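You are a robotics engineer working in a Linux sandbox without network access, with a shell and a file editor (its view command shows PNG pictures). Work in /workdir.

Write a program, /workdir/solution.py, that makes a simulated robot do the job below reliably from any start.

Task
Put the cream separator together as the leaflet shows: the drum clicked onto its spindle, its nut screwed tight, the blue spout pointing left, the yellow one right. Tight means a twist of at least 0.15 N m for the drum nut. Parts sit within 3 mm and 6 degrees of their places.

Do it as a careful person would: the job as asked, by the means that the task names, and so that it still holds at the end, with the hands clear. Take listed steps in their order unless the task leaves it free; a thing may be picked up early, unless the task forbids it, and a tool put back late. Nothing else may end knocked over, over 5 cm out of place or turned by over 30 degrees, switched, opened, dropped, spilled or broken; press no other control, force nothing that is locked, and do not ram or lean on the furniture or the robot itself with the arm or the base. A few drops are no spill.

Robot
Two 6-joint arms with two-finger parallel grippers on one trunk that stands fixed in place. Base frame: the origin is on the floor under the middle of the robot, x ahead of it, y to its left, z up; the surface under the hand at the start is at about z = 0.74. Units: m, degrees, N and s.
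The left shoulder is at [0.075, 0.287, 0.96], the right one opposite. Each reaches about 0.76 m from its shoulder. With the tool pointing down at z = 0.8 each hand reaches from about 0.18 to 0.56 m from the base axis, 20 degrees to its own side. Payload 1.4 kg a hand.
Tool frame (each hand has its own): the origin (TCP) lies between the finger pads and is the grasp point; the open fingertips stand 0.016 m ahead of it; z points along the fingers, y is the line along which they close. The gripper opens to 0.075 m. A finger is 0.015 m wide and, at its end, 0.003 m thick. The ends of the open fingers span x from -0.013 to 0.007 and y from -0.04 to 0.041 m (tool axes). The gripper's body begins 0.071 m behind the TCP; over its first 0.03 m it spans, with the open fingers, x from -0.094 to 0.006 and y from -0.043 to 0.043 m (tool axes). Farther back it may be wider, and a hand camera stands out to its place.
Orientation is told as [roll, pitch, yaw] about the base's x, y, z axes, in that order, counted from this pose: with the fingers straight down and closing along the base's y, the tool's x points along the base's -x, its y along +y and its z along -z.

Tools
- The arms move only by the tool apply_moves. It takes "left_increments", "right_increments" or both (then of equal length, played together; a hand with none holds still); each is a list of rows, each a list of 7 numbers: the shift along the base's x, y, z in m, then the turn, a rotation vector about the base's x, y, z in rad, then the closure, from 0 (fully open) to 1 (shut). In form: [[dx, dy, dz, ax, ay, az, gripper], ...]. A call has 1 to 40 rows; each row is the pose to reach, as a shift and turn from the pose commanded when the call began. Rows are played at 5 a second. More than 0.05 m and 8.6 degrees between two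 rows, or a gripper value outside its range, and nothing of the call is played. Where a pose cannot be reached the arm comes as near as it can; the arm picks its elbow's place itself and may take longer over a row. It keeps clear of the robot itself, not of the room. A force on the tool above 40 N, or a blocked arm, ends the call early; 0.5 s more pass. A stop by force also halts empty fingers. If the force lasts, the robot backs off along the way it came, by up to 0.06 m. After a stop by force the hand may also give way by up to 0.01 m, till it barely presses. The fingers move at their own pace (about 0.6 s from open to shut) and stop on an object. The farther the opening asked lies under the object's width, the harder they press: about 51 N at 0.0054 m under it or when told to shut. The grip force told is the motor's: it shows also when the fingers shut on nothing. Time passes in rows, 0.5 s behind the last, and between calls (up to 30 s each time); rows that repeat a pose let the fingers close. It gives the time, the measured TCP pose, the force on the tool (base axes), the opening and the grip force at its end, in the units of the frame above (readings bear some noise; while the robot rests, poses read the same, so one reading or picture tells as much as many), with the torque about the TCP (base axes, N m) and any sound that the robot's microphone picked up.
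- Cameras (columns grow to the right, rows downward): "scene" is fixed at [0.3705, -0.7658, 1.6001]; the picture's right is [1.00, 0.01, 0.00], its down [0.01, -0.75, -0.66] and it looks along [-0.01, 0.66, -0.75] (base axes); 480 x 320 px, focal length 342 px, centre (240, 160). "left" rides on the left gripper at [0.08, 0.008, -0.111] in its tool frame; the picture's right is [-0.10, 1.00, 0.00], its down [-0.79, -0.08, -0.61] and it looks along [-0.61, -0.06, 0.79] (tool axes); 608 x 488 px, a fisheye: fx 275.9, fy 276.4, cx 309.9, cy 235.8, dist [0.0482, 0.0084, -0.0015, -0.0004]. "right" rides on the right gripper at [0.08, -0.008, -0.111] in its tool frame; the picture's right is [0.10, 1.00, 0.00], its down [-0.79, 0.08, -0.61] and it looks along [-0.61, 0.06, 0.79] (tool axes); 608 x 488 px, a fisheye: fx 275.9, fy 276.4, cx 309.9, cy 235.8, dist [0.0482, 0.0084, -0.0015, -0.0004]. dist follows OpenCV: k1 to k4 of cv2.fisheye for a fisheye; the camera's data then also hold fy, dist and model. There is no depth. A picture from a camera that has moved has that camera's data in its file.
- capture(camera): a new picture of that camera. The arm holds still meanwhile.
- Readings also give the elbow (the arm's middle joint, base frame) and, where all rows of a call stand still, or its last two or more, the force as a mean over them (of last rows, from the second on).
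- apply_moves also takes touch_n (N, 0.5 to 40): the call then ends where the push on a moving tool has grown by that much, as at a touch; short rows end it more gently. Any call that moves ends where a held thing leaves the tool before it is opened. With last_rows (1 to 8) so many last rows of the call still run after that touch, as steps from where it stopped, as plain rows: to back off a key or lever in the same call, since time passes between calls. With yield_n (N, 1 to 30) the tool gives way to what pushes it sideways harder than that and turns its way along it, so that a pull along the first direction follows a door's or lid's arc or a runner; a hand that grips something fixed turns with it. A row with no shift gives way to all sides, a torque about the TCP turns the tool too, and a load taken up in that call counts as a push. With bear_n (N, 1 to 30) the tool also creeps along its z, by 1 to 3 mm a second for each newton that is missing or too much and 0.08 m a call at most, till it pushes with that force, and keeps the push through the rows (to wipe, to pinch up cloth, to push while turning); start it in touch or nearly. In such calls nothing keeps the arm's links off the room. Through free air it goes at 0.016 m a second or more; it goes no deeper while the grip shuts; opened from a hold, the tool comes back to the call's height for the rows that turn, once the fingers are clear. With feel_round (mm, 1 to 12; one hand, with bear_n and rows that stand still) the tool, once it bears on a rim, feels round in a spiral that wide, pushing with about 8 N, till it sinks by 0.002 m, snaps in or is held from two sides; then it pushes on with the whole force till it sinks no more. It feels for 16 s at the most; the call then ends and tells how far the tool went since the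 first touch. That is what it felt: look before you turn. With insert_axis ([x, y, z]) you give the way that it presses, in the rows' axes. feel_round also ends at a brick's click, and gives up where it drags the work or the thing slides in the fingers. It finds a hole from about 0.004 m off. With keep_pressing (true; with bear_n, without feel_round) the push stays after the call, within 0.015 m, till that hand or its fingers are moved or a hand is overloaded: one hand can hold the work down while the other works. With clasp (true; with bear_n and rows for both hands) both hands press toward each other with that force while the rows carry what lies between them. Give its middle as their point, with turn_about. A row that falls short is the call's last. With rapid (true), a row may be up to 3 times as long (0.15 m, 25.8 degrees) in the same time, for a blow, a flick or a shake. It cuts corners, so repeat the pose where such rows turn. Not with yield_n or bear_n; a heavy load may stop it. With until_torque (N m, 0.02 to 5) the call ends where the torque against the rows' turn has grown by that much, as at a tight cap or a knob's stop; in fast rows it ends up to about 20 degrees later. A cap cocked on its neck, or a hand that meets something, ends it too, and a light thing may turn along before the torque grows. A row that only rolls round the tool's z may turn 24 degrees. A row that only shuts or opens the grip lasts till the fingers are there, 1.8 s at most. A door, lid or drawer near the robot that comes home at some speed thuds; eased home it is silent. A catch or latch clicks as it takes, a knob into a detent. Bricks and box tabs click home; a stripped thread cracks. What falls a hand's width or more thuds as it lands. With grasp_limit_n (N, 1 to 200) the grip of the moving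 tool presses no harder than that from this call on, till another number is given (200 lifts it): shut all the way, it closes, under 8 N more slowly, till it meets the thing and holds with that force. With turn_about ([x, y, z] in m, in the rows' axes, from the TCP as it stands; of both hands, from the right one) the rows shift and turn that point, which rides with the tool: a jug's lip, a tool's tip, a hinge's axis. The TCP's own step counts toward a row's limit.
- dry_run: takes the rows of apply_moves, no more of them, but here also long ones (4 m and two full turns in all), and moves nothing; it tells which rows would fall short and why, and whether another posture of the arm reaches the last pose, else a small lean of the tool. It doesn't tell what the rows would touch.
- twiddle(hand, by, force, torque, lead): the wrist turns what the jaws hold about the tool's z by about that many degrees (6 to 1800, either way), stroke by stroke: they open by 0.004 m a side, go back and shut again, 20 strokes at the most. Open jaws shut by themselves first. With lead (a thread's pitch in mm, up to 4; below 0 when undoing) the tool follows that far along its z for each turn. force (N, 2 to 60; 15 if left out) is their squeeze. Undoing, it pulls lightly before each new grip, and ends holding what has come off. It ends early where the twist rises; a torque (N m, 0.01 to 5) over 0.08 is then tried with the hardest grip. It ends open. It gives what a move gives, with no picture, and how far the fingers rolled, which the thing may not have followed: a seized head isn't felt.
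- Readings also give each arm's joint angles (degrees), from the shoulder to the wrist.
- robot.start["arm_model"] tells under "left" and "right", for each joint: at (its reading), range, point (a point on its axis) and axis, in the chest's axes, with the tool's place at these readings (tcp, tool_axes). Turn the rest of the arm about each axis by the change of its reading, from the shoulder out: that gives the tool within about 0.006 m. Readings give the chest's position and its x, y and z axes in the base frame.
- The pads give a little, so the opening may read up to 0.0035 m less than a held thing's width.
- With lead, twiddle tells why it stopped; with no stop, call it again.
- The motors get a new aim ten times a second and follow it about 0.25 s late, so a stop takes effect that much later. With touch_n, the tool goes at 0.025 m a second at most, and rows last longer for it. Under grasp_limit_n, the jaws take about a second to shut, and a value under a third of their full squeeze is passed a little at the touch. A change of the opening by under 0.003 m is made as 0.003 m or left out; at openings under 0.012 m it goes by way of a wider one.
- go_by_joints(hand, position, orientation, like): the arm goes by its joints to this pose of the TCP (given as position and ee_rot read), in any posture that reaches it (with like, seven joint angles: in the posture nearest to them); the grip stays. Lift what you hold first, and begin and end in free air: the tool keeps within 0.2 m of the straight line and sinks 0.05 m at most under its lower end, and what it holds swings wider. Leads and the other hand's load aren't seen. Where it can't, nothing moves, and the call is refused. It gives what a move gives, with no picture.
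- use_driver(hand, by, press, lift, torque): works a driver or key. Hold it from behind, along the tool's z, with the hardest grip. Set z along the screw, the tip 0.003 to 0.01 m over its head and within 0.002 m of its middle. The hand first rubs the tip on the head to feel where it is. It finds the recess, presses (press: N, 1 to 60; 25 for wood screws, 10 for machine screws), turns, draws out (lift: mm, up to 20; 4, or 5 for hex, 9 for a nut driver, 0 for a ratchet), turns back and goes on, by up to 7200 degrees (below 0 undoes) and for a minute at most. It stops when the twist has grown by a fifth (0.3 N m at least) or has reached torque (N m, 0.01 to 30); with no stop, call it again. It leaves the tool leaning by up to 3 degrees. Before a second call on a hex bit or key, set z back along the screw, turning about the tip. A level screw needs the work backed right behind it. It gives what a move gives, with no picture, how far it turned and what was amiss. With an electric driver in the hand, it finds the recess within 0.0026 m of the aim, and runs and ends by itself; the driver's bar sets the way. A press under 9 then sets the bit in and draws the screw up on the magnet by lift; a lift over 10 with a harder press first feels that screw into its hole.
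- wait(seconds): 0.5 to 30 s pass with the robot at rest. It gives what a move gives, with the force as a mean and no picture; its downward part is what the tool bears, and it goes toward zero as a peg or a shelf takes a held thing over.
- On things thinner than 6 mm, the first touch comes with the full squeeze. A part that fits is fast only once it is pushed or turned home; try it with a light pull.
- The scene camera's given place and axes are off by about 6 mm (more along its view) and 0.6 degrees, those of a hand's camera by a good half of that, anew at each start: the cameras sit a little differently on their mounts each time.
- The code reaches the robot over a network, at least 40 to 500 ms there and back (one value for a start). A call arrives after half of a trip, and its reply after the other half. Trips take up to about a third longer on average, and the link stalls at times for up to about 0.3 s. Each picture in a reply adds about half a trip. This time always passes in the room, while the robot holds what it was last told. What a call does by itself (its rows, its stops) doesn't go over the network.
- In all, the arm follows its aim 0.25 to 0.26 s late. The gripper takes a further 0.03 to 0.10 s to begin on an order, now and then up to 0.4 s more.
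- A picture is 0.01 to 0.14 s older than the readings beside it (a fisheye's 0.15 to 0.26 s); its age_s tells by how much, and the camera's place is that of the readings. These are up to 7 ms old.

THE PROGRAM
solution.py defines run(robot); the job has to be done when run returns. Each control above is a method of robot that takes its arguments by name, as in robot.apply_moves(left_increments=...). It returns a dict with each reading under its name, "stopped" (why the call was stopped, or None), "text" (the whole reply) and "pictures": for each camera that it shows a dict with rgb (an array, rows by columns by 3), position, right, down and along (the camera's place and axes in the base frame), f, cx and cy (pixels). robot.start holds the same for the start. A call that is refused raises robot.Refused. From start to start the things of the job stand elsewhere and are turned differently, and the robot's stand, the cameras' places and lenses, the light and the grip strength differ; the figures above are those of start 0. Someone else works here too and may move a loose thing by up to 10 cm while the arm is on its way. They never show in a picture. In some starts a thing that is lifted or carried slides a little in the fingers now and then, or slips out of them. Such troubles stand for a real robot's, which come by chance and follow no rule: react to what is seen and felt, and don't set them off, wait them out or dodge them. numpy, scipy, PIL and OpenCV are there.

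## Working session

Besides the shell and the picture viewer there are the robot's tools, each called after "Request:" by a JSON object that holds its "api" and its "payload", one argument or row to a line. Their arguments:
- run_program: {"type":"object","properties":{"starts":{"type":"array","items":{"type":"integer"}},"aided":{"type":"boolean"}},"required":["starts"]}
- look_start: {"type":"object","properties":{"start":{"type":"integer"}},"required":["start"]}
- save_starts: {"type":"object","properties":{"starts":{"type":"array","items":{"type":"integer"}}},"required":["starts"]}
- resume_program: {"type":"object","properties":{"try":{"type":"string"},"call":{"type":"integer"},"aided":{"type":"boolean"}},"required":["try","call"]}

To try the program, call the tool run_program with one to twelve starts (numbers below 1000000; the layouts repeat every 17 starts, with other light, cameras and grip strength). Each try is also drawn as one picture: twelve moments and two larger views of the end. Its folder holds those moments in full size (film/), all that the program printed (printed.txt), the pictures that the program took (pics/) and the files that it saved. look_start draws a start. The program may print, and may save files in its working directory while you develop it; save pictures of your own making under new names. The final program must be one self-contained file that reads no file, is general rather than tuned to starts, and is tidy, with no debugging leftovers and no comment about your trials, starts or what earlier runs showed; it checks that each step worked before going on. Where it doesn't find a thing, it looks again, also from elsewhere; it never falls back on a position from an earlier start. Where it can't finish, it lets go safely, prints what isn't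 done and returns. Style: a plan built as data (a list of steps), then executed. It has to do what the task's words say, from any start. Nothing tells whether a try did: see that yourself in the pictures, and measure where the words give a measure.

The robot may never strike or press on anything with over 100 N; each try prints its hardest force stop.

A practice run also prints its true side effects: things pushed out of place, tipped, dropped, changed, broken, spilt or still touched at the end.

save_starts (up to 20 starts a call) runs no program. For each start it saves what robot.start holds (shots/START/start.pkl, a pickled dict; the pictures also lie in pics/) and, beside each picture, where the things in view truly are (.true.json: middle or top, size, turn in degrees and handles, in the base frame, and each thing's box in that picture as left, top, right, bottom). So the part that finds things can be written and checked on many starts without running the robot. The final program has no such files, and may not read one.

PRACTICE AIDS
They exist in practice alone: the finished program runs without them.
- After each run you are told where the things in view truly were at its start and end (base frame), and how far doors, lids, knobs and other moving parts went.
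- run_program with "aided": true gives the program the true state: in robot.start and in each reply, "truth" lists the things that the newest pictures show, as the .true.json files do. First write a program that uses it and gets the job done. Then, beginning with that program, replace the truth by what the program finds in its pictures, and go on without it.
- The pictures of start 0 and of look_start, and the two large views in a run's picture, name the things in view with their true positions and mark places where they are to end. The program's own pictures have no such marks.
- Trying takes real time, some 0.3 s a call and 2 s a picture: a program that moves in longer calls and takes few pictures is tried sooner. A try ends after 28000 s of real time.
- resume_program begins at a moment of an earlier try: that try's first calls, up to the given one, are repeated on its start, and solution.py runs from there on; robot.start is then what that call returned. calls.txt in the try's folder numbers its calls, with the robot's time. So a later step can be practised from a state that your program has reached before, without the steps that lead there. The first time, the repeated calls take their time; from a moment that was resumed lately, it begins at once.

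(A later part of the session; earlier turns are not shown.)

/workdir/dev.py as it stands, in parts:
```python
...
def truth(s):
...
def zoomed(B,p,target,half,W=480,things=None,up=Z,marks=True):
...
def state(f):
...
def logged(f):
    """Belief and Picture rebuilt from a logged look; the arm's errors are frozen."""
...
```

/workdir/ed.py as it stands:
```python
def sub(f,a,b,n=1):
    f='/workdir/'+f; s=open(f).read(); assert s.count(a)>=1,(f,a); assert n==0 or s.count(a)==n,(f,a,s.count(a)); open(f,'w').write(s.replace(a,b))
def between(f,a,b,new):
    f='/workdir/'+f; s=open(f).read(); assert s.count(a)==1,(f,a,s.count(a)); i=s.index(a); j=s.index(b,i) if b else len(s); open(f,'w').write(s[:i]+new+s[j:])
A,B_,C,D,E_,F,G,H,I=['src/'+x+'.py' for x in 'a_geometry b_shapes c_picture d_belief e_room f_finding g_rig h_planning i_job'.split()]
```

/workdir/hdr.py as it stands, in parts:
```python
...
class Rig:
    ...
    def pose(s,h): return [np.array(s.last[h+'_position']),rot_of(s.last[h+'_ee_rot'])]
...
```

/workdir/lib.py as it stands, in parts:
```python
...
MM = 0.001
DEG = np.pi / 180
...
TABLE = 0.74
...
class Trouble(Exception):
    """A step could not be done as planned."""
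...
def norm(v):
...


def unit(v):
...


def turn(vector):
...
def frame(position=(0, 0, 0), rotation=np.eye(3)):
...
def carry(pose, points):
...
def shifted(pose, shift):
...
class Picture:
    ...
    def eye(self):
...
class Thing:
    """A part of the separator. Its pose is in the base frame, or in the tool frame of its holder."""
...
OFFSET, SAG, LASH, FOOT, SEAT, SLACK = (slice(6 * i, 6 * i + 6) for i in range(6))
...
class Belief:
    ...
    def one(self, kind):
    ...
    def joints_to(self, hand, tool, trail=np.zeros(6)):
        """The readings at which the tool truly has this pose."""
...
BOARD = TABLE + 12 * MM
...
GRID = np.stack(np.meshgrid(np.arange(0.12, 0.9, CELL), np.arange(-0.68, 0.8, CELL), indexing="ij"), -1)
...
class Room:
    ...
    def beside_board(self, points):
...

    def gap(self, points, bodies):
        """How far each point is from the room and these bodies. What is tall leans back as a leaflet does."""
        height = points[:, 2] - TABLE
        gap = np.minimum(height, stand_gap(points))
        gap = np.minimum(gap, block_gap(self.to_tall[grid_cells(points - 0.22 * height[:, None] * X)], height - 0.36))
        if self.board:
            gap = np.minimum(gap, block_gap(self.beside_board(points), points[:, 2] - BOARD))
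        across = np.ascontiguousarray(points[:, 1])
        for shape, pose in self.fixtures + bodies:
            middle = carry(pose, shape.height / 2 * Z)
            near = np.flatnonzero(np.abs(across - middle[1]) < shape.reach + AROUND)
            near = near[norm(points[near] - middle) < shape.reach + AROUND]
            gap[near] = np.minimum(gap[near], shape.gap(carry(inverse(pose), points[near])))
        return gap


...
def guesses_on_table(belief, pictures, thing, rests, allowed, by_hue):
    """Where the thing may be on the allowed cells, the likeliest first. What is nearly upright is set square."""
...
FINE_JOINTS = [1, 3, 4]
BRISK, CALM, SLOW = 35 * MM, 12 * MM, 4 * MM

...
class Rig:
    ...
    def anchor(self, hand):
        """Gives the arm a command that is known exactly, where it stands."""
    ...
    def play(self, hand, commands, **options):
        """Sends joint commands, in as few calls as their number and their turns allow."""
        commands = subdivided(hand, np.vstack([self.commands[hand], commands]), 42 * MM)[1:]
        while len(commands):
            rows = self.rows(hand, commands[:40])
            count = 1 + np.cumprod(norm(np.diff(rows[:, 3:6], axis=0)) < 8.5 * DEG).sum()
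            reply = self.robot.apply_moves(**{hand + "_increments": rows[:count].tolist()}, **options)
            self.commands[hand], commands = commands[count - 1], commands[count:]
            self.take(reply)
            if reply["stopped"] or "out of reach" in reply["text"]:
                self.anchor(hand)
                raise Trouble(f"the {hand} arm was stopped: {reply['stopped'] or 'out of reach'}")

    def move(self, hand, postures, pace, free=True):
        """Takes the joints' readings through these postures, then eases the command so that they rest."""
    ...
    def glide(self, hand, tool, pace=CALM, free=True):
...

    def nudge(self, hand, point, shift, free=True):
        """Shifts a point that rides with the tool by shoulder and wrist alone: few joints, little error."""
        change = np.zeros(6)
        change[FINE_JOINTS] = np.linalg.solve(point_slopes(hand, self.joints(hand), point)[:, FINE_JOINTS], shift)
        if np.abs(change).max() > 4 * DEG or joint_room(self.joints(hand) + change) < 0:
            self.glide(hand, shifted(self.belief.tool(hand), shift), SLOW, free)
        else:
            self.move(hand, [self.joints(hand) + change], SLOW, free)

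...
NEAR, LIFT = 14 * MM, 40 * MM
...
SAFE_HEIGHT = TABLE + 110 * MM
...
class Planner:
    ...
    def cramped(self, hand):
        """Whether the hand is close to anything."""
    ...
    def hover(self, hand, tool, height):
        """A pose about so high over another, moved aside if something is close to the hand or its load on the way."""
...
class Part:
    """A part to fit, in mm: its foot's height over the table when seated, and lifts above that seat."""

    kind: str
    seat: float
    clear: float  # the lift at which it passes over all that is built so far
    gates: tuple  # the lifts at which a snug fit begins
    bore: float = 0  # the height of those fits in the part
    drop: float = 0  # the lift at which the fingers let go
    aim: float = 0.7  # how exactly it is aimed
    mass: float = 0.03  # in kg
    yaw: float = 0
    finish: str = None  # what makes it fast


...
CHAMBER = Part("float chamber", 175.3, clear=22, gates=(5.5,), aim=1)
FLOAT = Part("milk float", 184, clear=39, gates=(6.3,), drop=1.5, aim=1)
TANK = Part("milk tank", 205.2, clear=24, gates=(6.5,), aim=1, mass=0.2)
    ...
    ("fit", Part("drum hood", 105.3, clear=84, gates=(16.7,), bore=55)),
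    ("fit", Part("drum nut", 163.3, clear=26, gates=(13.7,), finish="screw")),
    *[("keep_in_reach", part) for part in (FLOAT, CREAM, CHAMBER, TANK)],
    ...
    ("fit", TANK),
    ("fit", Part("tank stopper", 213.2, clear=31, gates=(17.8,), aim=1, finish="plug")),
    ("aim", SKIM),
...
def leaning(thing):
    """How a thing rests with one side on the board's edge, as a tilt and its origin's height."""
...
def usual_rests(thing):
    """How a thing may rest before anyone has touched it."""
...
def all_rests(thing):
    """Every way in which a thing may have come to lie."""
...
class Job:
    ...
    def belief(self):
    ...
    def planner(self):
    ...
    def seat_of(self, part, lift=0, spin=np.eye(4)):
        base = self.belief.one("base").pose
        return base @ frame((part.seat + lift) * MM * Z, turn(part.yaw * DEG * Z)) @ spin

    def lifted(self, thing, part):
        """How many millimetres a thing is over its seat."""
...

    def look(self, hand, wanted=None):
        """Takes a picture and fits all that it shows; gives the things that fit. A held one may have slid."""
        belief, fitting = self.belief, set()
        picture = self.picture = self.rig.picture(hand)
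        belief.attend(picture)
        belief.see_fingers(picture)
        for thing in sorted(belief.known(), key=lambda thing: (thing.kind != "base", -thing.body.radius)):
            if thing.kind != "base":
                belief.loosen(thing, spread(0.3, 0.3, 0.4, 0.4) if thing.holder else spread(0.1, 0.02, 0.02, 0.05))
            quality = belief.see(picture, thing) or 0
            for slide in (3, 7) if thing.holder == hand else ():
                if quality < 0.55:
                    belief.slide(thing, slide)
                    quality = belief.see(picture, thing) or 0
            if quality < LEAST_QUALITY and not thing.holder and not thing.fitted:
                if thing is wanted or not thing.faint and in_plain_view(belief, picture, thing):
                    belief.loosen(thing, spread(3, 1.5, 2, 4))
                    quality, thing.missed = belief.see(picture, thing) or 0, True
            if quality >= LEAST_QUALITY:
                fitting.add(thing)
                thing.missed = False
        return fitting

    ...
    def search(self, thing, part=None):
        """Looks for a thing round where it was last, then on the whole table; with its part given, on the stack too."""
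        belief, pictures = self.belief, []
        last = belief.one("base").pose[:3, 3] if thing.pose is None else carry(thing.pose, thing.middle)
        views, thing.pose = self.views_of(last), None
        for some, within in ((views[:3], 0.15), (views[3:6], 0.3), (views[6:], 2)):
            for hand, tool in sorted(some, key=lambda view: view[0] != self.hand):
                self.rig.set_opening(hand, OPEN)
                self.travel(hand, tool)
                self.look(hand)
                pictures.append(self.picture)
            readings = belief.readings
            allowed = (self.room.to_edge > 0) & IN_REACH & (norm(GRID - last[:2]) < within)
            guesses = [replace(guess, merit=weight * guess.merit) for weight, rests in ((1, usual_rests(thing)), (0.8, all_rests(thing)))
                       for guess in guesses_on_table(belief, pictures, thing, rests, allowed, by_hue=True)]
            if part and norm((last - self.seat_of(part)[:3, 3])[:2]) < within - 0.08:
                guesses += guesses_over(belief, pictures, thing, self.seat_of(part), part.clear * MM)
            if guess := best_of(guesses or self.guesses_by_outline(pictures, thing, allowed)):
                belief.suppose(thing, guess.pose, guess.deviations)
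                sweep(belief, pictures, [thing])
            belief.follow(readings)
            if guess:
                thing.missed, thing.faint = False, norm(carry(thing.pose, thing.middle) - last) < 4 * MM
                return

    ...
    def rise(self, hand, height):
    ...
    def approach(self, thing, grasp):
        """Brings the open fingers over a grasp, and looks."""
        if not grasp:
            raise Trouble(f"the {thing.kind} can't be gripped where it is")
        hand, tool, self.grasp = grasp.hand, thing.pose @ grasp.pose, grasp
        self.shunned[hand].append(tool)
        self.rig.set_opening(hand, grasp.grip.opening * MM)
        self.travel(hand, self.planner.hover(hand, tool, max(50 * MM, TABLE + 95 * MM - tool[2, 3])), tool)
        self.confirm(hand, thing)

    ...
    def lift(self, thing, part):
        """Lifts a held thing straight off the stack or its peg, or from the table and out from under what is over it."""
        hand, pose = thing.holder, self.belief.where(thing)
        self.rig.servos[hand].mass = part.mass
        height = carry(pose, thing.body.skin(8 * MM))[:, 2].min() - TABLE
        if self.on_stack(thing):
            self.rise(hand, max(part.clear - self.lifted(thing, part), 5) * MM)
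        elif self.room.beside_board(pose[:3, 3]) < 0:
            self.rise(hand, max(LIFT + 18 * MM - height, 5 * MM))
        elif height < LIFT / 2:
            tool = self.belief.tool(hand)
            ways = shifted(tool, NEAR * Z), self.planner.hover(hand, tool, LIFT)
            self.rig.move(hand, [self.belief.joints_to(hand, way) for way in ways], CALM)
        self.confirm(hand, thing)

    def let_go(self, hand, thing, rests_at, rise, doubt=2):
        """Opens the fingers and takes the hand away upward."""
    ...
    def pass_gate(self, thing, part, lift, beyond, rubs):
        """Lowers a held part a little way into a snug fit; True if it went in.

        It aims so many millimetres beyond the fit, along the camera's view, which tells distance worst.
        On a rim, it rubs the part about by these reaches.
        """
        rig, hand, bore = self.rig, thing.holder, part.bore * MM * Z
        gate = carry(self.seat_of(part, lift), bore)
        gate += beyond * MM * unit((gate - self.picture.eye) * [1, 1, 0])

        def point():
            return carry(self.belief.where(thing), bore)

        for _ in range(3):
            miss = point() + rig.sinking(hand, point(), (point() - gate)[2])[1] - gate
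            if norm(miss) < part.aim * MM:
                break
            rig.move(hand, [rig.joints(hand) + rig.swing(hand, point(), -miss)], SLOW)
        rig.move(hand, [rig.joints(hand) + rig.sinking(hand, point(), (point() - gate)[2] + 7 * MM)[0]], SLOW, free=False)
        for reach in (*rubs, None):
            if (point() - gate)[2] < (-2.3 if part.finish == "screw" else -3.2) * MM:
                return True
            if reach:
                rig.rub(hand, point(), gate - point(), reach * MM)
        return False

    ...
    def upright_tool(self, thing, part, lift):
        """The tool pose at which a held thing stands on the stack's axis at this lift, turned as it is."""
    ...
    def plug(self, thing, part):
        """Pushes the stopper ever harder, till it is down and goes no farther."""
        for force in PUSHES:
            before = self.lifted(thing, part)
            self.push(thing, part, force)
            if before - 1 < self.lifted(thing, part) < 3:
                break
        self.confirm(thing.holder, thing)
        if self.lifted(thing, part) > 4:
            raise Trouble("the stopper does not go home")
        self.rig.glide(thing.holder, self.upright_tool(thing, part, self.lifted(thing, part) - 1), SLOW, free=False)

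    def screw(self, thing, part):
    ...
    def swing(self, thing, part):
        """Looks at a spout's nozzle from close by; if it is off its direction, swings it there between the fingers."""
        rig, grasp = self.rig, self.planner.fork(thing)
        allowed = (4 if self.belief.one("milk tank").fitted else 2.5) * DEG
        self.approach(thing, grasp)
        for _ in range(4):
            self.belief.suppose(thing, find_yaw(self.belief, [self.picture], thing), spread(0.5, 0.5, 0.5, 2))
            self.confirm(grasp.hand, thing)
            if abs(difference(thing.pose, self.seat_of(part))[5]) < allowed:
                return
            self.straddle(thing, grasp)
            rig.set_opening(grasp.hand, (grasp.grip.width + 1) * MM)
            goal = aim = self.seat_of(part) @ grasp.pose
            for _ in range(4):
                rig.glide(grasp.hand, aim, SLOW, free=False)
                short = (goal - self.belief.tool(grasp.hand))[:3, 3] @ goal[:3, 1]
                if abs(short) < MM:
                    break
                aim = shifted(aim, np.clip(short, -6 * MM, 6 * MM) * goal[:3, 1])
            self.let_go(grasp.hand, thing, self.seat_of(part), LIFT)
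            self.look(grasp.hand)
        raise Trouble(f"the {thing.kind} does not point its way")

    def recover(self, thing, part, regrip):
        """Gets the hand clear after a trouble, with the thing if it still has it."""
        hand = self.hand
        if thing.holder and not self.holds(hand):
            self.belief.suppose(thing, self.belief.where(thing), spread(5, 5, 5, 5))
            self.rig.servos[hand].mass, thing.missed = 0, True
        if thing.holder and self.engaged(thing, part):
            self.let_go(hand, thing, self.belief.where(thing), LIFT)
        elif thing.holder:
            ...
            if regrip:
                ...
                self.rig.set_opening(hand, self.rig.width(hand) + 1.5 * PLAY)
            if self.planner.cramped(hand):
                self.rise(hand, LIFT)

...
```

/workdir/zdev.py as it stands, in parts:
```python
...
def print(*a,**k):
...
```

View /workdir/v/a.png

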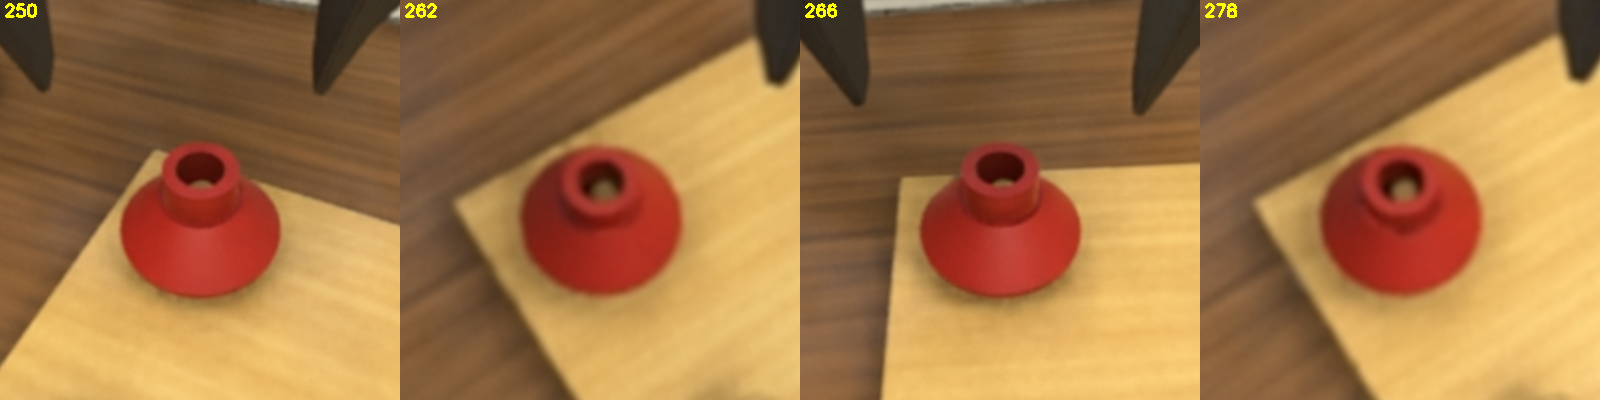

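```bash
cd /workdir && grep -n "CHECKPOINT 7" -A200 runs/047_start29/trace.txt | grep -v "  move" | cut -c1-260 | head -80; grep -h "TRUTH.*\(stopper\|tank\|chamber\|float\)" runs/04[4-7]*/trace.txt | cut -c1-140
```

```text
143:[246 504] CHECKPOINT 7 call 246
144-[246 504] TAKE top disc right cost0.2 w56 tilt20 h10 [ 379.2 -166.5  771.4] [ 22.8  25.8 125.3   9.1  90.9   2.6] 
145-[250 513] look r base.60 top.73 nut.31! stop.43 | top [  23.3 -247.1   21.7] tilt[-0.5 -0.3] yaw-0
146-[250 513] PRINT top disc: something nearby has moved
147-[250 513] SEARCH drum nut
148-[254 519] look r base.68 top.61 | top [  23.1 -247.2   21.6] tilt[-0.4 -0.2] yaw-0
149-[258 525] look r top.62 | top [  23.2 -247.1   21.4] tilt[-0.3 -0.1] yaw-0
150-[262 531] look r base.72 top.73 | top [  22.8 -247.4   21.5] tilt[-0.3 -0.1] yaw-0
151-[262 531]   found [  70.8 -429.6    3.8] tilt[-24.9   7.5] yaw2
152-[262 531] TAKE top disc right cost0.3 w56 tilt20 h10 [ 373.8 -168.4  771.3] [ 24.3  25.5 125.5  12.  101.2  32.5] 
153-[266 541] look r base.64 top.73 nut.30! | top [  22.8 -247.3   21.5] tilt[-0.3  0. ] yaw0
154-[266 541] PRINT top disc: something nearby has moved
155-[266 541] SEARCH drum nut
156-[270 546] look r base.68 top.64 | top [  22.7 -247.3   21.4] tilt[-0.3  0. ] yaw0
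157-[274 552] look r top.63 | top [  22.8 -247.3   21.4] tilt[-0.3  0.1] yaw0
158-[278 558] look r base.73 top.73 | top [  22.6 -247.4   21.3] tilt[-0.3  0.1] yaw0
159-[278 558]   found [  71.1 -429.6    3.5] tilt[-24.5   7.1] yaw2
160-[278 558] TAKE top disc right cost0.3 w56 tilt20 h10 [ 374.9 -171.9  771.1] [ 21.   25.3 125.9  11.   80.6 -27.9] 
161-[282 569] look r base.68 cham.47 top.70 | top [  22.6 -247.3   21.4] tilt[-0.2  0. ] yaw0
162-[284 572] look r base.75 cham.39 top.67 | top [  22.6 -247.2   21.5] tilt[-0.3  0. ] yaw-0
163-[287 577]   grip 0->54.3 57.9N
164-[289 580] look r base.67 cham.41 top.66 | top [  23.1 -247.7   58.1] tilt[0.6 0.2] yaw1
166-[292 585] look r base.72 top.72 | top [  0.4   0.7 187.3] tilt[-0.5  0.1] yaw30
168-[294 588] look r base.72 top.74 | top [  0.1  -0.6 168. ] tilt[-0.2  0.3] yaw30
176-[304 605] look r base.71 top.63 | top [  0.2   0.6 127.6] tilt[-0.6 -0.8] yaw30
177-[305 605] TRUTH [('top disc', [0.355, 0.08, 0.883], -63.0, 0, [0.868, 0.898])]
178-[305 605] CHECKPOINT 8 call 305
179-[305 605] TAKE drum hood left cost0.1 w66 tilt20 h25 [571.5 138.2 765.1] [17.8 62.7 58.3 39.  92.7  7. ] 
180-[311 623] look l hood.77 | hood [221.2  58.9   0.2] tilt[-0.1 -0.1] yaw-0
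181-[313 626] look l hood.75 | hood [221.2  58.8   0.2] tilt[-0.1 -0.1] yaw-0
182-[316 632]   grip 0->64.7 57.7N
183-[318 634] look l hood.77 | hood [217.   59.   36.3] tilt[ 1.  -0.3] yaw-0
185-[321 640] look l base.74 hood.77 nut.45 | hood [  1.5  -0.5 190.3] tilt[-0.3 -0.1] yaw-29
187-[323 644] look l base.76 hood.79 nut.42 | hood [  0.4   0.7 130.5] tilt[-0.3 -0.2] yaw-30
192-[330 656] look l base.74 hood.75 | hood [ -0.5  -0.2 105.3] tilt[-0.1  0.2] yaw-30
193-[331 656] TRUTH [('drum hood', [0.354, 0.08, 0.874], 43.0, 0, [0.845, 0.903])]
194-[331 656] CHECKPOINT 9 call 331
195-[331 656] PRINT drum nut: the drum nut can't be gripped where it is
196-[331 656] PRINT drum nut: the drum nut can't be gripped where it is
197-[331 656] PRINT drum nut: the drum nut can't be gripped where it is
198-[331 656] PRINT drum nut: the drum nut can't be gripped where it is
199-[331 656] PRINT drum nut: the drum nut can't be gripped where it is
200-[331 656] PRINT drum nut: the drum nut can't be gripped where it is
201-[331 656] PRINT drum nut: the drum nut can't be gripped where it is
202-[331 656] PRINT drum nut: the drum nut can't be gripped where it is
203-[331 656] PRINT TROUBLE the drum nut failed 8 times
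204-[334 680] END [('disc', -173.0, 0, 0.85), ('disc', -173.0, 0, 0.854), ('disc', -171.0, 0, 0.864), ('disc', -92.0, 0, 0.847), ('disc', -162.0, 0, 0.861), ('disc', -123.0, 0, 0.857), ('top', -63.0, 0, 0.868), ('hood', 43.0, 0, 0.845), ('skim', 97.0, 0, 0.74)
[479 1135] TRUTH [('float chamber', [0.355, 0.031, 0.933], 110.0, 0, [0.915, 0.951])]
[535 1127] TRUTH [('float chamber', [0.404, 0.03, 0.933], 31.0, 0, [0.915, 0.951])]
[500 1105] TRUTH [('float chamber', [0.354, 0.029, 0.933], 7.0, 0, [0.915, 0.951])]
[522 1144] TRUTH [('milk float', [0.352, 0.031, 0.932], -6.0, 0, [0.924, 0.941])]
[547 1186] TRUTH [('milk tank', [0.354, 0.03, 0.995], 1.0, 0, [0.945, 1.045])]
[575 1247] TRUTH [('tank stopper', [0.353, 0.031, 1.015], -24.0, 1, [0.953, 1.076])]
[576 1209] TRUTH [('milk float', [0.404, 0.029, 0.932], 160.0, 0, [0.924, 0.941])]
[607 1263] TRUTH [('milk tank', [0.404, 0.03, 0.995], 22.0, 0, [0.945, 1.045])]
[639 1333] TRUTH [('tank stopper', [0.404, 0.03, 1.015], -27.0, 1, [0.953, 1.076])]
[523 1233] TRUTH [('milk float', [0.356, 0.03, 0.932], -44.0, 0, [0.924, 0.941])]
[548 1278] TRUTH [('milk tank', [0.355, 0.031, 0.995], 64.0, 0, [0.945, 1.045])]
[581 1354] TRUTH [('tank stopper', [0.355, 0.031, 1.015], -17.0, 0, [0.953, 1.076])]
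[493 1122] TRUTH [('float chamber', [0.356, 0.079, 0.933], -150.0, 0, [0.915, 0.951])]
[713 1555] TRUTH [('milk float', [0.356, 0.079, 0.932], 172.0, 0, [0.924, 0.941])]
[739 1601] TRUTH [('milk tank', [0.354, 0.078, 0.995], -107.0, 0, [0.945, 1.045])]
[768 1666] TRUTH [('tank stopper', [0.355, 0.078, 1.015], -12.0, 1, [0.953, 1.076])]
[570 1146] TRUTH [('float chamber', [0.505, -0.02, 0.933], -86.0, 0, [0.915, 0.951])]
[592 1189] TRUTH [('milk float', [0.503, -0.021, 0.932], 103.0, 0, [0.924, 0.941])]
[616 1232] TRUTH [('milk tank', [0.504, -0.02, 0.995], -119.0, 0, [0.945, 1.045])]
[648 1301] TRUTH [('tank stopper', [0.504, -0.021, 1.015], -45.0, 0, [0.953, 1.076])]
[540 1334] TRUTH [('float chamber', [0.355, -0.02, 0.933], -83.0, 0, [0.915, 0.951])]
[564 1389] TRUTH [('milk float', [0.354, -0.021, 0.932], -52.0, 0, [0.924, 0.941])]
[589 1440] TRUTH [('milk tank', [0.355, -0.019, 0.995], -29.0, 0, [0.945, 1.045])]
[621 1511] TRUTH [('tank stopper', [0.357, -0.018, 1.015], -31.0, 2, [0.953, 1.076])]
[650 1304] TRUTH [('float chamber', [0.406, 0.129, 0.933], 10.0, 0, [0.915, 0.951])]
[550 1183] TRUTH [('float chamber', [0.354, 0.03, 0.933], -125.0, 0, [0.915, 0.951])]
[574 1222] TRUTH [('milk float', [0.354, 0.029, 0.932], -93.0, 0, [0.924, 0.941])]
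[605 1272] TRUTH [('milk tank', [0.355, 0.03, 0.995], -77.0, 0, [0.945, 1.045])]
[631 1322] TRUTH [('tank stopper', [0.355, 0.031, 1.015], -27.0, 1, [0.953, 1.076])]
```

```bash
cd /workdir && export OMP_NUM_THREADS=1 OPENBLAS_NUM_THREADS=1; cat > t40.py <<'E'
from dev import *
ims=[]
for n in (250,254,258,262,266,321,323):
    B,p=logged(f'runs/047_start29/look{n:04}.pkl')
    ims.append(zoomed(B,p,np.array([0.425,-0.349,0.746]),0.05,W=400,marks=n in(266,)))
ims.append(ims[0]*0)
cv2.imwrite('v/a.png',np.vstack([np.hstack(ims[:4]),np.hstack(ims[4:])]))
print([ (t['name'],t['centre'],t['tilt']) for t in truth(29) if 'nut' in t['name'] or 'stopper' in t['name'] or 'top' in t['name']])
E
python3 t40.py; grep -i "nut" runs/047_start29/trace.txt | head -20 | cut -c1-200
```

```text
[('top disc', [0.382, -0.164, 0.777], 0), ('tank stopper', [0.376, -0.34, 0.813], 0), ('drum nut', [0.428, -0.347, 0.753], 29)]
[71 186] look l base.75 bott.63 nut.46 | bott [-0.2  0.3 91.4] tilt[0.2 0.1] yaw130
[107 254] look r disc.77 nut.45 | disc [-148.4 -238.5   22.1] tilt[-0.  -0.2] yaw1
[114 265] look r disc.86 nut.48 | disc [-149.5 -239.8   58.7] tilt[-0.5 -0.3] yaw1
[250 513] look r base.60 top.73 nut.31! stop.43 | top [  23.3 -247.1   21.7] tilt[-0.5 -0.3] yaw-0
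[250 513] SEARCH drum nut
[266 541] look r base.64 top.73 nut.30! | top [  22.8 -247.3   21.5] tilt[-0.3  0. ] yaw0
[266 541] SEARCH drum nut
[321 640] look l base.74 hood.77 nut.45 | hood [  1.5  -0.5 190.3] tilt[-0.3 -0.1] yaw-29
[323 644] look l base.76 hood.79 nut.42 | hood [  0.4   0.7 130.5] tilt[-0.3 -0.2] yaw-30
[331 656] PRINT drum nut: the drum nut can't be gripped where it is
[331 656] PRINT drum nut: the drum nut can't be gripped where it is
[331 656] PRINT drum nut: the drum nut can't be gripped where it is
[331 656] PRINT drum nut: the drum nut can't be gripped where it is
[331 656] PRINT drum nut: the drum nut can't be gripped where it is
[331 656] PRINT drum nut: the drum nut can't be gripped where it is
[331 656] PRINT drum nut: the drum nut can't be gripped where it is
[331 656] PRINT drum nut: the drum nut can't be gripped where it is
[331 656] PRINT TROUBLE the drum nut failed 8 times
[334 680] END [('disc', -173.0, 0, 0.85), ('disc', -173.0, 0, 0.854), ('disc', -171.0, 0, 0.864), ('disc', -92.0, 0, 0.847), ('disc', -162.0, 0, 0.861), ('disc', -123.0, 0, 0.857), ('top', -63.0, 0, 0
```

View /workdir/v/a.png

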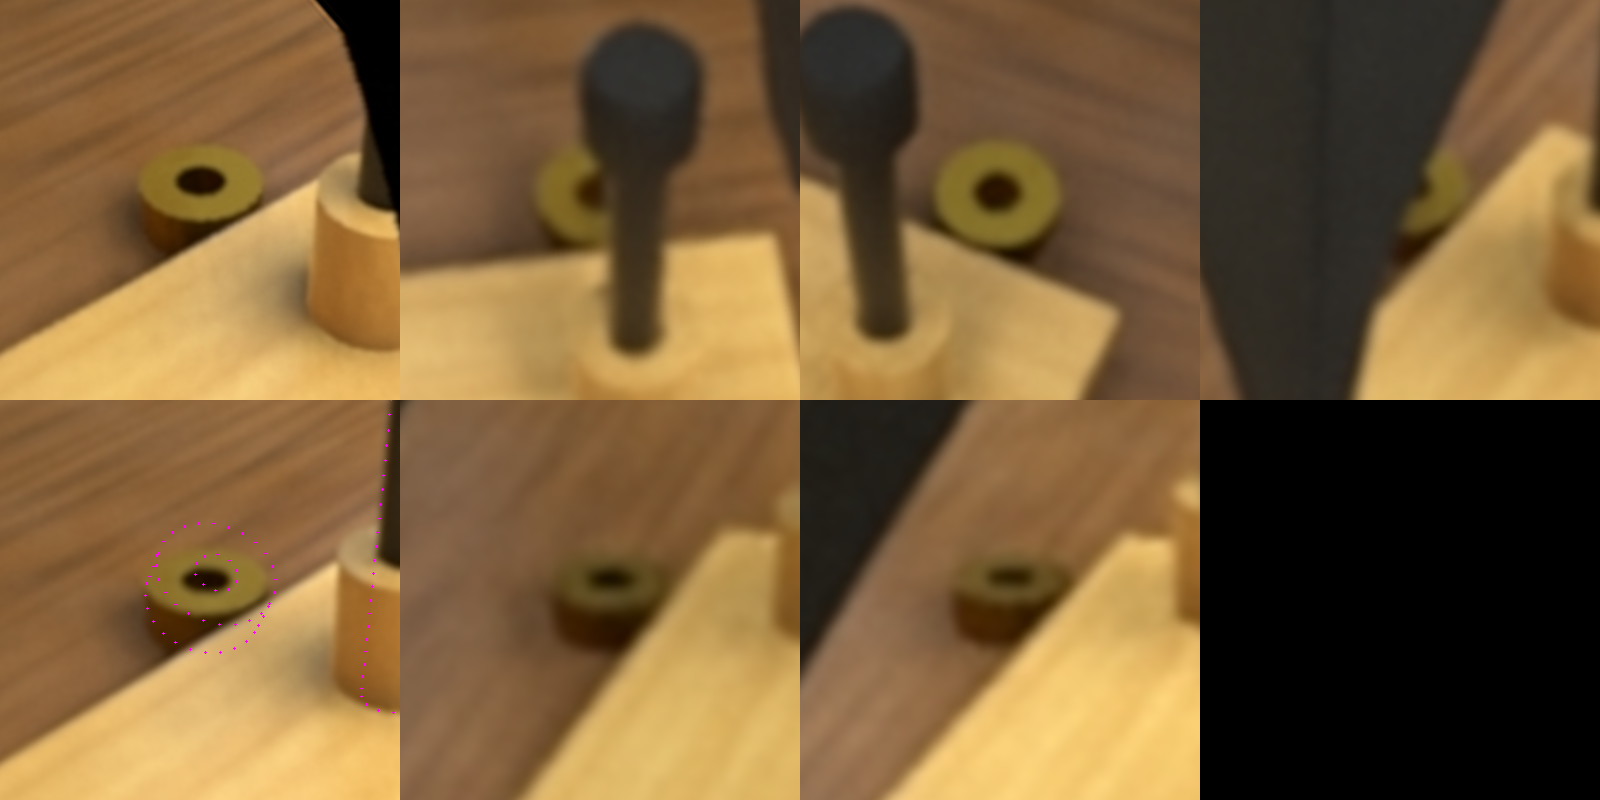

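```bash
cd /workdir && cp -r src src_bak3 && grep -h "leant" runs/047_start29/trace.txt | head -3 | cut -c1-400; grep -h NOTE runs/04[4-7]*/trace.txt | sed 's/^[^N]*NOTE//' | sed 's/[0-9.-]\+/#/g' | sort | uniq -c | sort -rn | head -20 | cut -c1-300; cat sim.py
```

```text
[209 441] NOTE the right forearm leant on something, up to 6 N
[211 443] NOTE the right forearm leant on something, up to 17 N
[212 446] NOTE the right forearm leant on something, up to 20 N
      9  heard: snap
      4  the right forearm leant on something, up to # N
      1  the right forearm leant on something, up to # N | stopped in row # (right hand): the force on the tool passed its limit at # N (the readings are from after the stop); the commanded pose is now the measured one
"""kinematic dry run of the plan on a saved survey"""
from dev import *
import builtins
LOG=[]; J=[None]; LOW=[9,'']
def setq(rig,hand,q,w=None):
    rd=dict(rig.belief.readings); rd[hand]=Reading(q,np.zeros(6),rd[hand].width if w is None else w); rig.belief.readings=rd; rig.commands[hand]=q
def move(rig,hand,postures,pace,free=True):
    job=J[0]; P=subdivided(hand,np.vstack([rig.joints(hand),postures]),8*MM)
    if joint_room(P).min()<-0.5*DEG: LOG.append(f'LIMIT{joint_room(P).min()/DEG:.0f}'+sys._getframe(1).f_code.co_name+str(np.minimum(P-JOINT_LOW,JOINT_HIGH-P).min(0).argmin()))
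    T=joints_for(hand,np.array([rig.belief.true_tool(hand,q)[0] for q in P[::2]]))
    held=rig.belief.held(hand)
    c=job.planner.clearance(hand,T,gripper_balls(round(rig.width(hand),3)),rig.belief.bodies(but=held)).min()
    if c<LOW[0] and sys._getframe(1).f_code.co_name!='screw' and not (sys._getframe(2).f_code.co_name=='swing' and rig.width(hand)<0.02): LOW[:]=c,sys._getframe(1).f_code.co_name+'/'+sys._getframe(2).f_code.co_name
    if held and free and not job.on_stack(held) and sys._getframe(2).f_code.co_name not in('insert',):
        R=job.planner.riding(hand)[len(gripper_balls(round(rig.width(hand),3))):]; cs=arm_balls(hand,T,R)[0][:,:len(R)].reshape(-1,3); cs=cs[cs[:,2]>TABLE+(0.056 if held.kind in ON_PEGS+('tank stopper',) else 0.02)]
        if len(cs) and (c:=job.room.gap(cs,rig.belief.bodies(but=held)).min())<0.004: LOG.append(f'HELD{c*1000:.0f}{sys._getframe(1).f_code.co_name}')
    DIST[0]+=len(paced(hand,P,pace))
    setq(rig,hand,np.array(postures[-1]))
DIST=[0]
Rig.move=move
Rig.reaches=lambda *a: True
def set_opening(rig,hand,o,force=200):
    rig.closure[hand]=float(np.clip(1-o/OPEN,0,1)); setq(rig,hand,rig.joints(hand),J[0].grasp.grip.width*MM if o==0 else min(o,OPEN))
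Rig.set_opening=set_opening
def press(rig,hand,tool,f): setq(rig,hand,rig.belief.joints_to(hand,tool)); rig.sounds+='snap'
Rig.press=press
def wind(rig,hand,tools):
    P=np.array([rig.belief.joints_to(hand,t) for t in tools])
    if joint_room(P).min()<0: LOG.append('WINDLIMIT')
    setq(rig,hand,P[-1]); W[0]+=1; return 1.0*(J[0].lifted(rig.belief.one('drum nut'),PLAN[9][1])<0.2)
W=[0]
Rig.wind=wind
def look(job,hand,wanted=None): job.picture=None; N[0]+=1; return set(job.belief.known())
N=[0]
Job.look=look
lib.find_yaw=lambda B,P,t: t.pose
def search(job,thing,part=None): thing.missed=False
Job.search=search
ap=Job.approach
def approach(job,thing,g):
    if g: LOG.append(f'{g.hand[0]}{g.cost:.1f}'+('S' if g.stage is not None else ''))
    return ap(job,thing,g)
Job.approach=approach
lib.print=lambda *a: LOG.append('!'+' '.join(map(str,a)))
def fresh(s):
    job=state(('040' if s<9 else 'sv')+f'_start{s}/state00.pkl'); J[0]=job; job.troubles=(Trouble,)
    for t in job.belief.things: t.shapes=SHAPES[t.kind]
    return job
def shove(job,thing,rng,far=0.1):
    B=job.belief; old=thing.pose
    for _ in range(300):
        a=rng.uniform(0,7); new=shifted(old,rng.uniform(0.04,far)*np.array([np.cos(a),np.sin(a),0]))
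        skin=np.vstack([carry(p,s.skin(8*MM)) for s,p in thing.bodies(new)]); skin[:,2]=np.maximum(skin[:,2],TABLE+9*MM)
        if job.room.gap(skin,B.bodies(but=thing)).min()>8*MM and job.room.to_edge[grid_cells(skin)].min()>0 and skin[:,0].min()>0.17: thing.pose=new; return True
def play(job,first=0,last=int(os.environ.get("LAST",len(PLAN))),rng=None,verbose=True):
    out=[]
    for i in range(first,last):
        action,part=PLAN[i]; LOG.clear(); LOW[:]=9,''; t=time.time()
        if rng is not None and action=='fit' and part.kind not in ON_PEGS+('tank stopper',) and rng.random()<0.5:
            if shove(job,job.belief.one(part.kind),rng): LOG.append('~')
        if action=='aim':
            th=job.belief.one(part.kind); th.pose=th.pose@frame(rotation=turn(RANDOM.choice([-12,12])*DEG*Z))
        try: getattr(job,action)(part); ok=True
        except Trouble as e: ok=False; LOG[:]=list(dict.fromkeys(LOG))+['FAILED']
        if LOG: out.append(f"{part.kind.split()[0 if 'spout' in part.kind or 'top' in part.kind[:3] else -1][:4]}:"+','.join(LOG)+(f'[{LOW[0]*1000:.0f} {LOW[1]}]' if LOW[0]<-0.0005 else '')+(f'({time.time()-t:.0f}s)' if time.time()-t>8 else ''))
        if not ok: break
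    return ' '.join(out)
if __name__=='__main__':
    for a in sys.argv[1:]:
        s=int(a); job=fresh(s%17); t=time.time(); DIST[0]=N[0]=0
        print(s,play(job,rng=np.random.default_rng(s) if s>=17 else None),f'| {time.time()-t:.0f}s rows{DIST[0]} looks{N[0]}',flush=True)
```

```bash
cd /workdir && cat > e1.py <<'E'
from ed import *
sub(I,'''    aim: float = 0.7  # how exactly it is aimed
''','''    aim: float = 0.7  # how exactly it is aimed
    bite: float = 3.2  # how far past a gate it surely is in
    on: str = "base"  # the part whose axis it shares
''')
sub(I,'''FLOAT = Part("milk float", 184, clear=39, gates=(6.3,), drop=1.5, aim=1)''','''FLOAT = Part("milk float", 184, clear=39, gates=(5,), drop=1.5, bite=2.6, on="float chamber")''')
sub(I,'''gates=(13.7,), finish="screw")''','''gates=(13.7,), bite=2.3, finish="screw")''')
sub(I,'''gates=(17.8,), aim=1, finish="plug")''','''gates=(17.8,), aim=1, on="milk tank", finish="plug")''')
sub(I,'''(-2.3 if part.finish == "screw" else -3.2) * MM''','''-part.bite * MM''')
sub(I,'''        base = self.belief.one("base").pose
        return base @ frame((part.seat + lift) * MM * Z, turn(part.yaw * DEG * Z)) @ spin
''','''        base, under = self.belief.one("base").pose, self.belief.one(part.on)
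        aside = (under.pose - base)[:3, 3] * [1, 1, 0] if under.fitted else 0
        return shifted(base, aside) @ frame((part.seat + lift) * MM * Z, turn(part.yaw * DEG * Z)) @ spin
''')
sub(G,'''            if reply["stopped"] or "out of reach" in reply["text"]:
                self.anchor(hand)
                raise Trouble(f"the {hand} arm was stopped: {reply['stopped'] or 'out of reach'}")
''','''            if why := reply["stopped"] or next((words for words in MISHAPS if words in reply["text"]), None):
                self.anchor(hand)
                raise Trouble(f"the {hand} arm was stopped: {why}")
''')
sub(G,'''BRISK, CALM, SLOW =''','''MISHAPS = ("out of reach", "leant on something")
BRISK, CALM, SLOW =''')
sub(G,'''    def nudge(self''','''    def urge(self, hand, goal, axes):
        """Brings the tool to a goal against a light drag, by aiming past it along these axes."""
        aim = goal
        for _ in range(4):
            self.glide(hand, aim, SLOW, free=False)
            short = (goal - self.belief.tool(hand))[:3, 3] @ axes
            if norm(short) < MM:
                break
            aim = shifted(aim, axes @ np.clip(short, -6 * MM, 6 * MM))

    def nudge(self''')
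between(I,'''            goal = aim = self.seat_of(part) @ grasp.pose
''','''            self.let_go(grasp.hand, thing, self.seat_of(part), LIFT)''','''            goal = self.seat_of(part) @ grasp.pose
            rig.urge(grasp.hand, goal, goal[:3, 1:2])
''')
sub(I,'''        self.rig.glide(thing.holder, self.upright_tool(thing, part, self.lifted(thing, part) - 1), SLOW, free=False)
''','''        self.rig.urge(thing.holder, self.upright_tool(thing, part, self.lifted(thing, part) - 1), np.eye(3)[:, :2])
''')
sub(I,'''        elif self.room.beside_board(pose[:3, 3]) < 0:
            self.rise(hand, max(LIFT + 18 * MM - height, 5 * MM))
        elif height < LIFT / 2:
            tool = self.belief.tool(hand)
            ways = shifted(tool, NEAR * Z), self.planner.hover(hand, tool, LIFT)
            self.rig.move(hand, [self.belief.joints_to(hand, way) for way in ways], CALM)
''','''        elif height < 7 * MM:
            tool = self.belief.tool(hand)
            ways = shifted(tool, NEAR * Z), self.planner.hover(hand, tool, LIFT)
            self.rig.move(hand, [self.belief.joints_to(hand, way) for way in ways], CALM)
        elif height < 30 * MM:
            self.rise(hand, LIFT + 18 * MM - height)
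''')
sub(I,'''            if self.planner.cramped(hand):
''','''            if self.planner.cramped(hand) or self.belief.tool(hand)[2, 3] < SAFE_HEIGHT:
''')
sub(I,'''        if not grasp:
            raise Trouble(f"the {thing.kind} can't be gripped where it is")
''','''        if not grasp:
            thing.missed = True
            raise Trouble(f"the {thing.kind} can't be gripped where it is")
''')
E
python3 e1.py; grep -n "leaning\|usual_rests\|all_rests" src/*.py
```

```text
src/a_geometry.py:122:    """The tool turned to yaw, its fingers leaning forward from straight down by pitch."""
src/i_job.py:66:def leaning(thing):
src/i_job.py:72:def usual_rests(thing):
src/i_job.py:79:        return [(0, TABLE), (0, BOARD), leaning(thing)]
src/i_job.py:84:def all_rests(thing):
src/i_job.py:86:    return sorted({*usual_rests(thing), leaning(thing),
src/i_job.py:157:                    guess = next(guesses_on_table(belief, pictures, thing, usual_rests(thing), allowed, by_hue=True), None)
src/i_job.py:170:        return list(guesses_on_table(self.belief, pictures, thing, usual_rests(thing), allowed, by_hue=False))
src/i_job.py:225:            guesses = [replace(guess, merit=weight * guess.merit) for weight, rests in ((1, usual_rests(thing)), (0.8, all_rests(thing)))
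```

```bash
cd /workdir && export OMP_NUM_THREADS=1 OPENBLAS_NUM_THREADS=1; cat > e2.py <<'E'
from ed import *
sub(I,'''        elif height < 30 * MM:''','''        elif height < LIFT + 10 * MM:''')
sub(I,'''[(0, TABLE), (0, BOARD), leaning(thing)]''','''[(0, TABLE), (0, BOARD)]''')
sub(I,'''                    guess = next(guesses_on_table(belief, pictures, thing, usual_rests(thing), allowed, by_hue=True), None)
''','''                    rests = usual_rests(thing) + [leaning(thing)] * (kind == "drum nut")
                    guess = next(guesses_on_table(belief, pictures, thing, rests, allowed, by_hue=True), None)
''')
between(I,'''            guesses = [replace(guess, merit=weight''','''            if part and norm(''','''            guesses = list(self.guesses_anyhow(pictures, thing, allowed))
''')
sub(I,'''    def look(self, hand, wanted=None):''','''    def guesses_anyhow(self, pictures, thing, allowed):
        """Where a thing may lie in any way. Odd ways count less, unless the board's edge props it."""
        for usual, rests in ((True, usual_rests(thing)), (False, all_rests(thing))):
            for guess in guesses_on_table(self.belief, pictures, thing, rests, allowed, by_hue=True):
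                yield guess if usual or self.room.props(thing, guess.pose) else replace(guess, merit=0.8 * guess.merit)

    def look(self, hand, wanted=None):''')
sub(E_,'''    def gap(self, points, bodies):''','''    def props(self, thing, pose):
        """Whether a thing at this pose leans away from the board, with one side on its edge."""
        middle, axis = carry(pose, thing.middle), pose[:3, 2]
        here, ahead = self.beside_board(np.array([middle, middle + 10 * MM * unit(axis * [1, 1, 0])]))
        return 0.6 < axis[2] < 0.999 and abs(here) < thing.body.radius + 10 * MM and ahead > here + 3 * MM

    def gap(self, points, bodies):''')
E
python3 e2.py; cat > t41.py <<'E'
from dev import *
job=state('047_start29/state07.pkl')
for ns in ((254,258,262),(270,274,278)):
    L=[logged(f'runs/047_start29/look{n:04}.pkl') for n in ns]
    B=L[0][0]
    B.errors['right'][SEAT]=L[0][0].errors['right'][SEAT]
    B.things.append(Thing('drum nut',np.arange(6)+len(B.covariance))); B.covariance=np.zeros((len(B.covariance)+6,)*2); B.woods=job.belief.woods
    job.rig.belief=B; t=B.things[-1]
    allowed=norm(GRID-[0.428,-0.347])<0.15
    for g in job.guesses_anyhow([p for _,p in L],t,allowed): print(ns,round(g.merit,2),g.pose[:3,3]*1000,g.pose[:2,2]/DEG)
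E
python3 t41.py; (python3 sim.py 0 1 2 3 4 5 6 7 8 > s0.txt 2>&1 &) ; python3 sim.py 12 9 10 11 13 14 15 16 > s1.txt 2>&1 & sleep 500; cat s0.txt s1.txt
```

```text
(254, 258, 262) 0.53 [ 421.45 -351.55  743.48] [-1.59  7.56]
(254, 258, 262) 0.41 [ 421.54 -352.36  749.81] [-21.35   5.34]
(270, 274, 278) 0.49 [ 418.37 -350.37  751.21] [-8.21 -6.28]
(270, 274, 278) 0.4 [ 424.96 -352.57  746.62] [-23.78  11.01]
Traceback (most recent call last):
  File "/workdir/sim.py", line 71, in <module>
    print(s,play(job,rng=np.random.default_rng(s) if s>=17 else None),f'| {time.time()-t:.0f}s rows{DIST[0]} looks{N[0]}',flush=True)
            ~~~~^^^^^^^^^^^^^^^^^^^^^^^^^^^^^^^^^^^^^^^^^^^^^^^^^^^^^
  File "/workdir/sim.py", line 63, in play
    try: getattr(job,action)(part); ok=True
         ~~~~~~~~~~~~~~~~~~~^^^^^^
  File "/workdir/lib.py", line 2310, in fit
    self.persist(self.assemble, thing, part)
    ~~~~~~~~~~~~^^^^^^^^^^^^^^^^^^^^^^^^^^^^
  File "/workdir/lib.py", line 2299, in persist
    work(thing, part)
    ~~~~^^^^^^^^^^^^^
  File "/workdir/lib.py", line 2238, in assemble
    self.insert(thing, part)
    ~~~~~~~~~~~^^^^^^^^^^^^^
  File "/workdir/lib.py", line 2131, in insert
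    if self.pass_gate(thing, part, gate, beyond, (2.5, 4) if part.aim < 1 else (1.5,) * (attempt == 3)):
       ~~~~~~~~~~~~~~^^^^^^^^^^^^^^^^^^^^^^^^^^^^^^^^^^^^^^^^^^^^^^^^^^^^^^^^^^^^^^^^^^^^^^^^^^^^^^^^^^
  File "/workdir/lib.py", line 2093, in pass_gate
    gate += beyond * MM * unit((gate - self.picture.eye) * [1, 1, 0])
                                       ^^^^^^^^^^^^^^^^
AttributeError: 'NoneType' object has no attribute 'eye'
Traceback (most recent call last):
  File "/workdir/sim.py", line 71, in <module>
    print(s,play(job,rng=np.random.default_rng(s) if s>=17 else None),f'| {time.time()-t:.0f}s rows{DIST[0]} looks{N[0]}',flush=True)
            ~~~~^^^^^^^^^^^^^^^^^^^^^^^^^^^^^^^^^^^^^^^^^^^^^^^^^^^^^
  File "/workdir/sim.py", line 63, in play
    try: getattr(job,action)(part); ok=True
         ~~~~~~~~~~~~~~~~~~~^^^^^^
  File "/workdir/lib.py", line 2310, in fit
    self.persist(self.assemble, thing, part)
    ~~~~~~~~~~~~^^^^^^^^^^^^^^^^^^^^^^^^^^^^
  File "/workdir/lib.py", line 2299, in persist
    work(thing, part)
    ~~~~^^^^^^^^^^^^^
  File "/workdir/lib.py", line 2238, in assemble
    self.insert(thing, part)
    ~~~~~~~~~~~^^^^^^^^^^^^^
  File "/workdir/lib.py", line 2131, in insert
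    if self.pass_gate(thing, part, gate, beyond, (2.5, 4) if part.aim < 1 else (1.5,) * (attempt == 3)):
       ~~~~~~~~~~~~~~^^^^^^^^^^^^^^^^^^^^^^^^^^^^^^^^^^^^^^^^^^^^^^^^^^^^^^^^^^^^^^^^^^^^^^^^^^^^^^^^^^
  File "/workdir/lib.py", line 2093, in pass_gate
    gate += beyond * MM * unit((gate - self.picture.eye) * [1, 1, 0])
                                       ^^^^^^^^^^^^^^^^
AttributeError: 'NoneType' object has no attribute 'eye'
```

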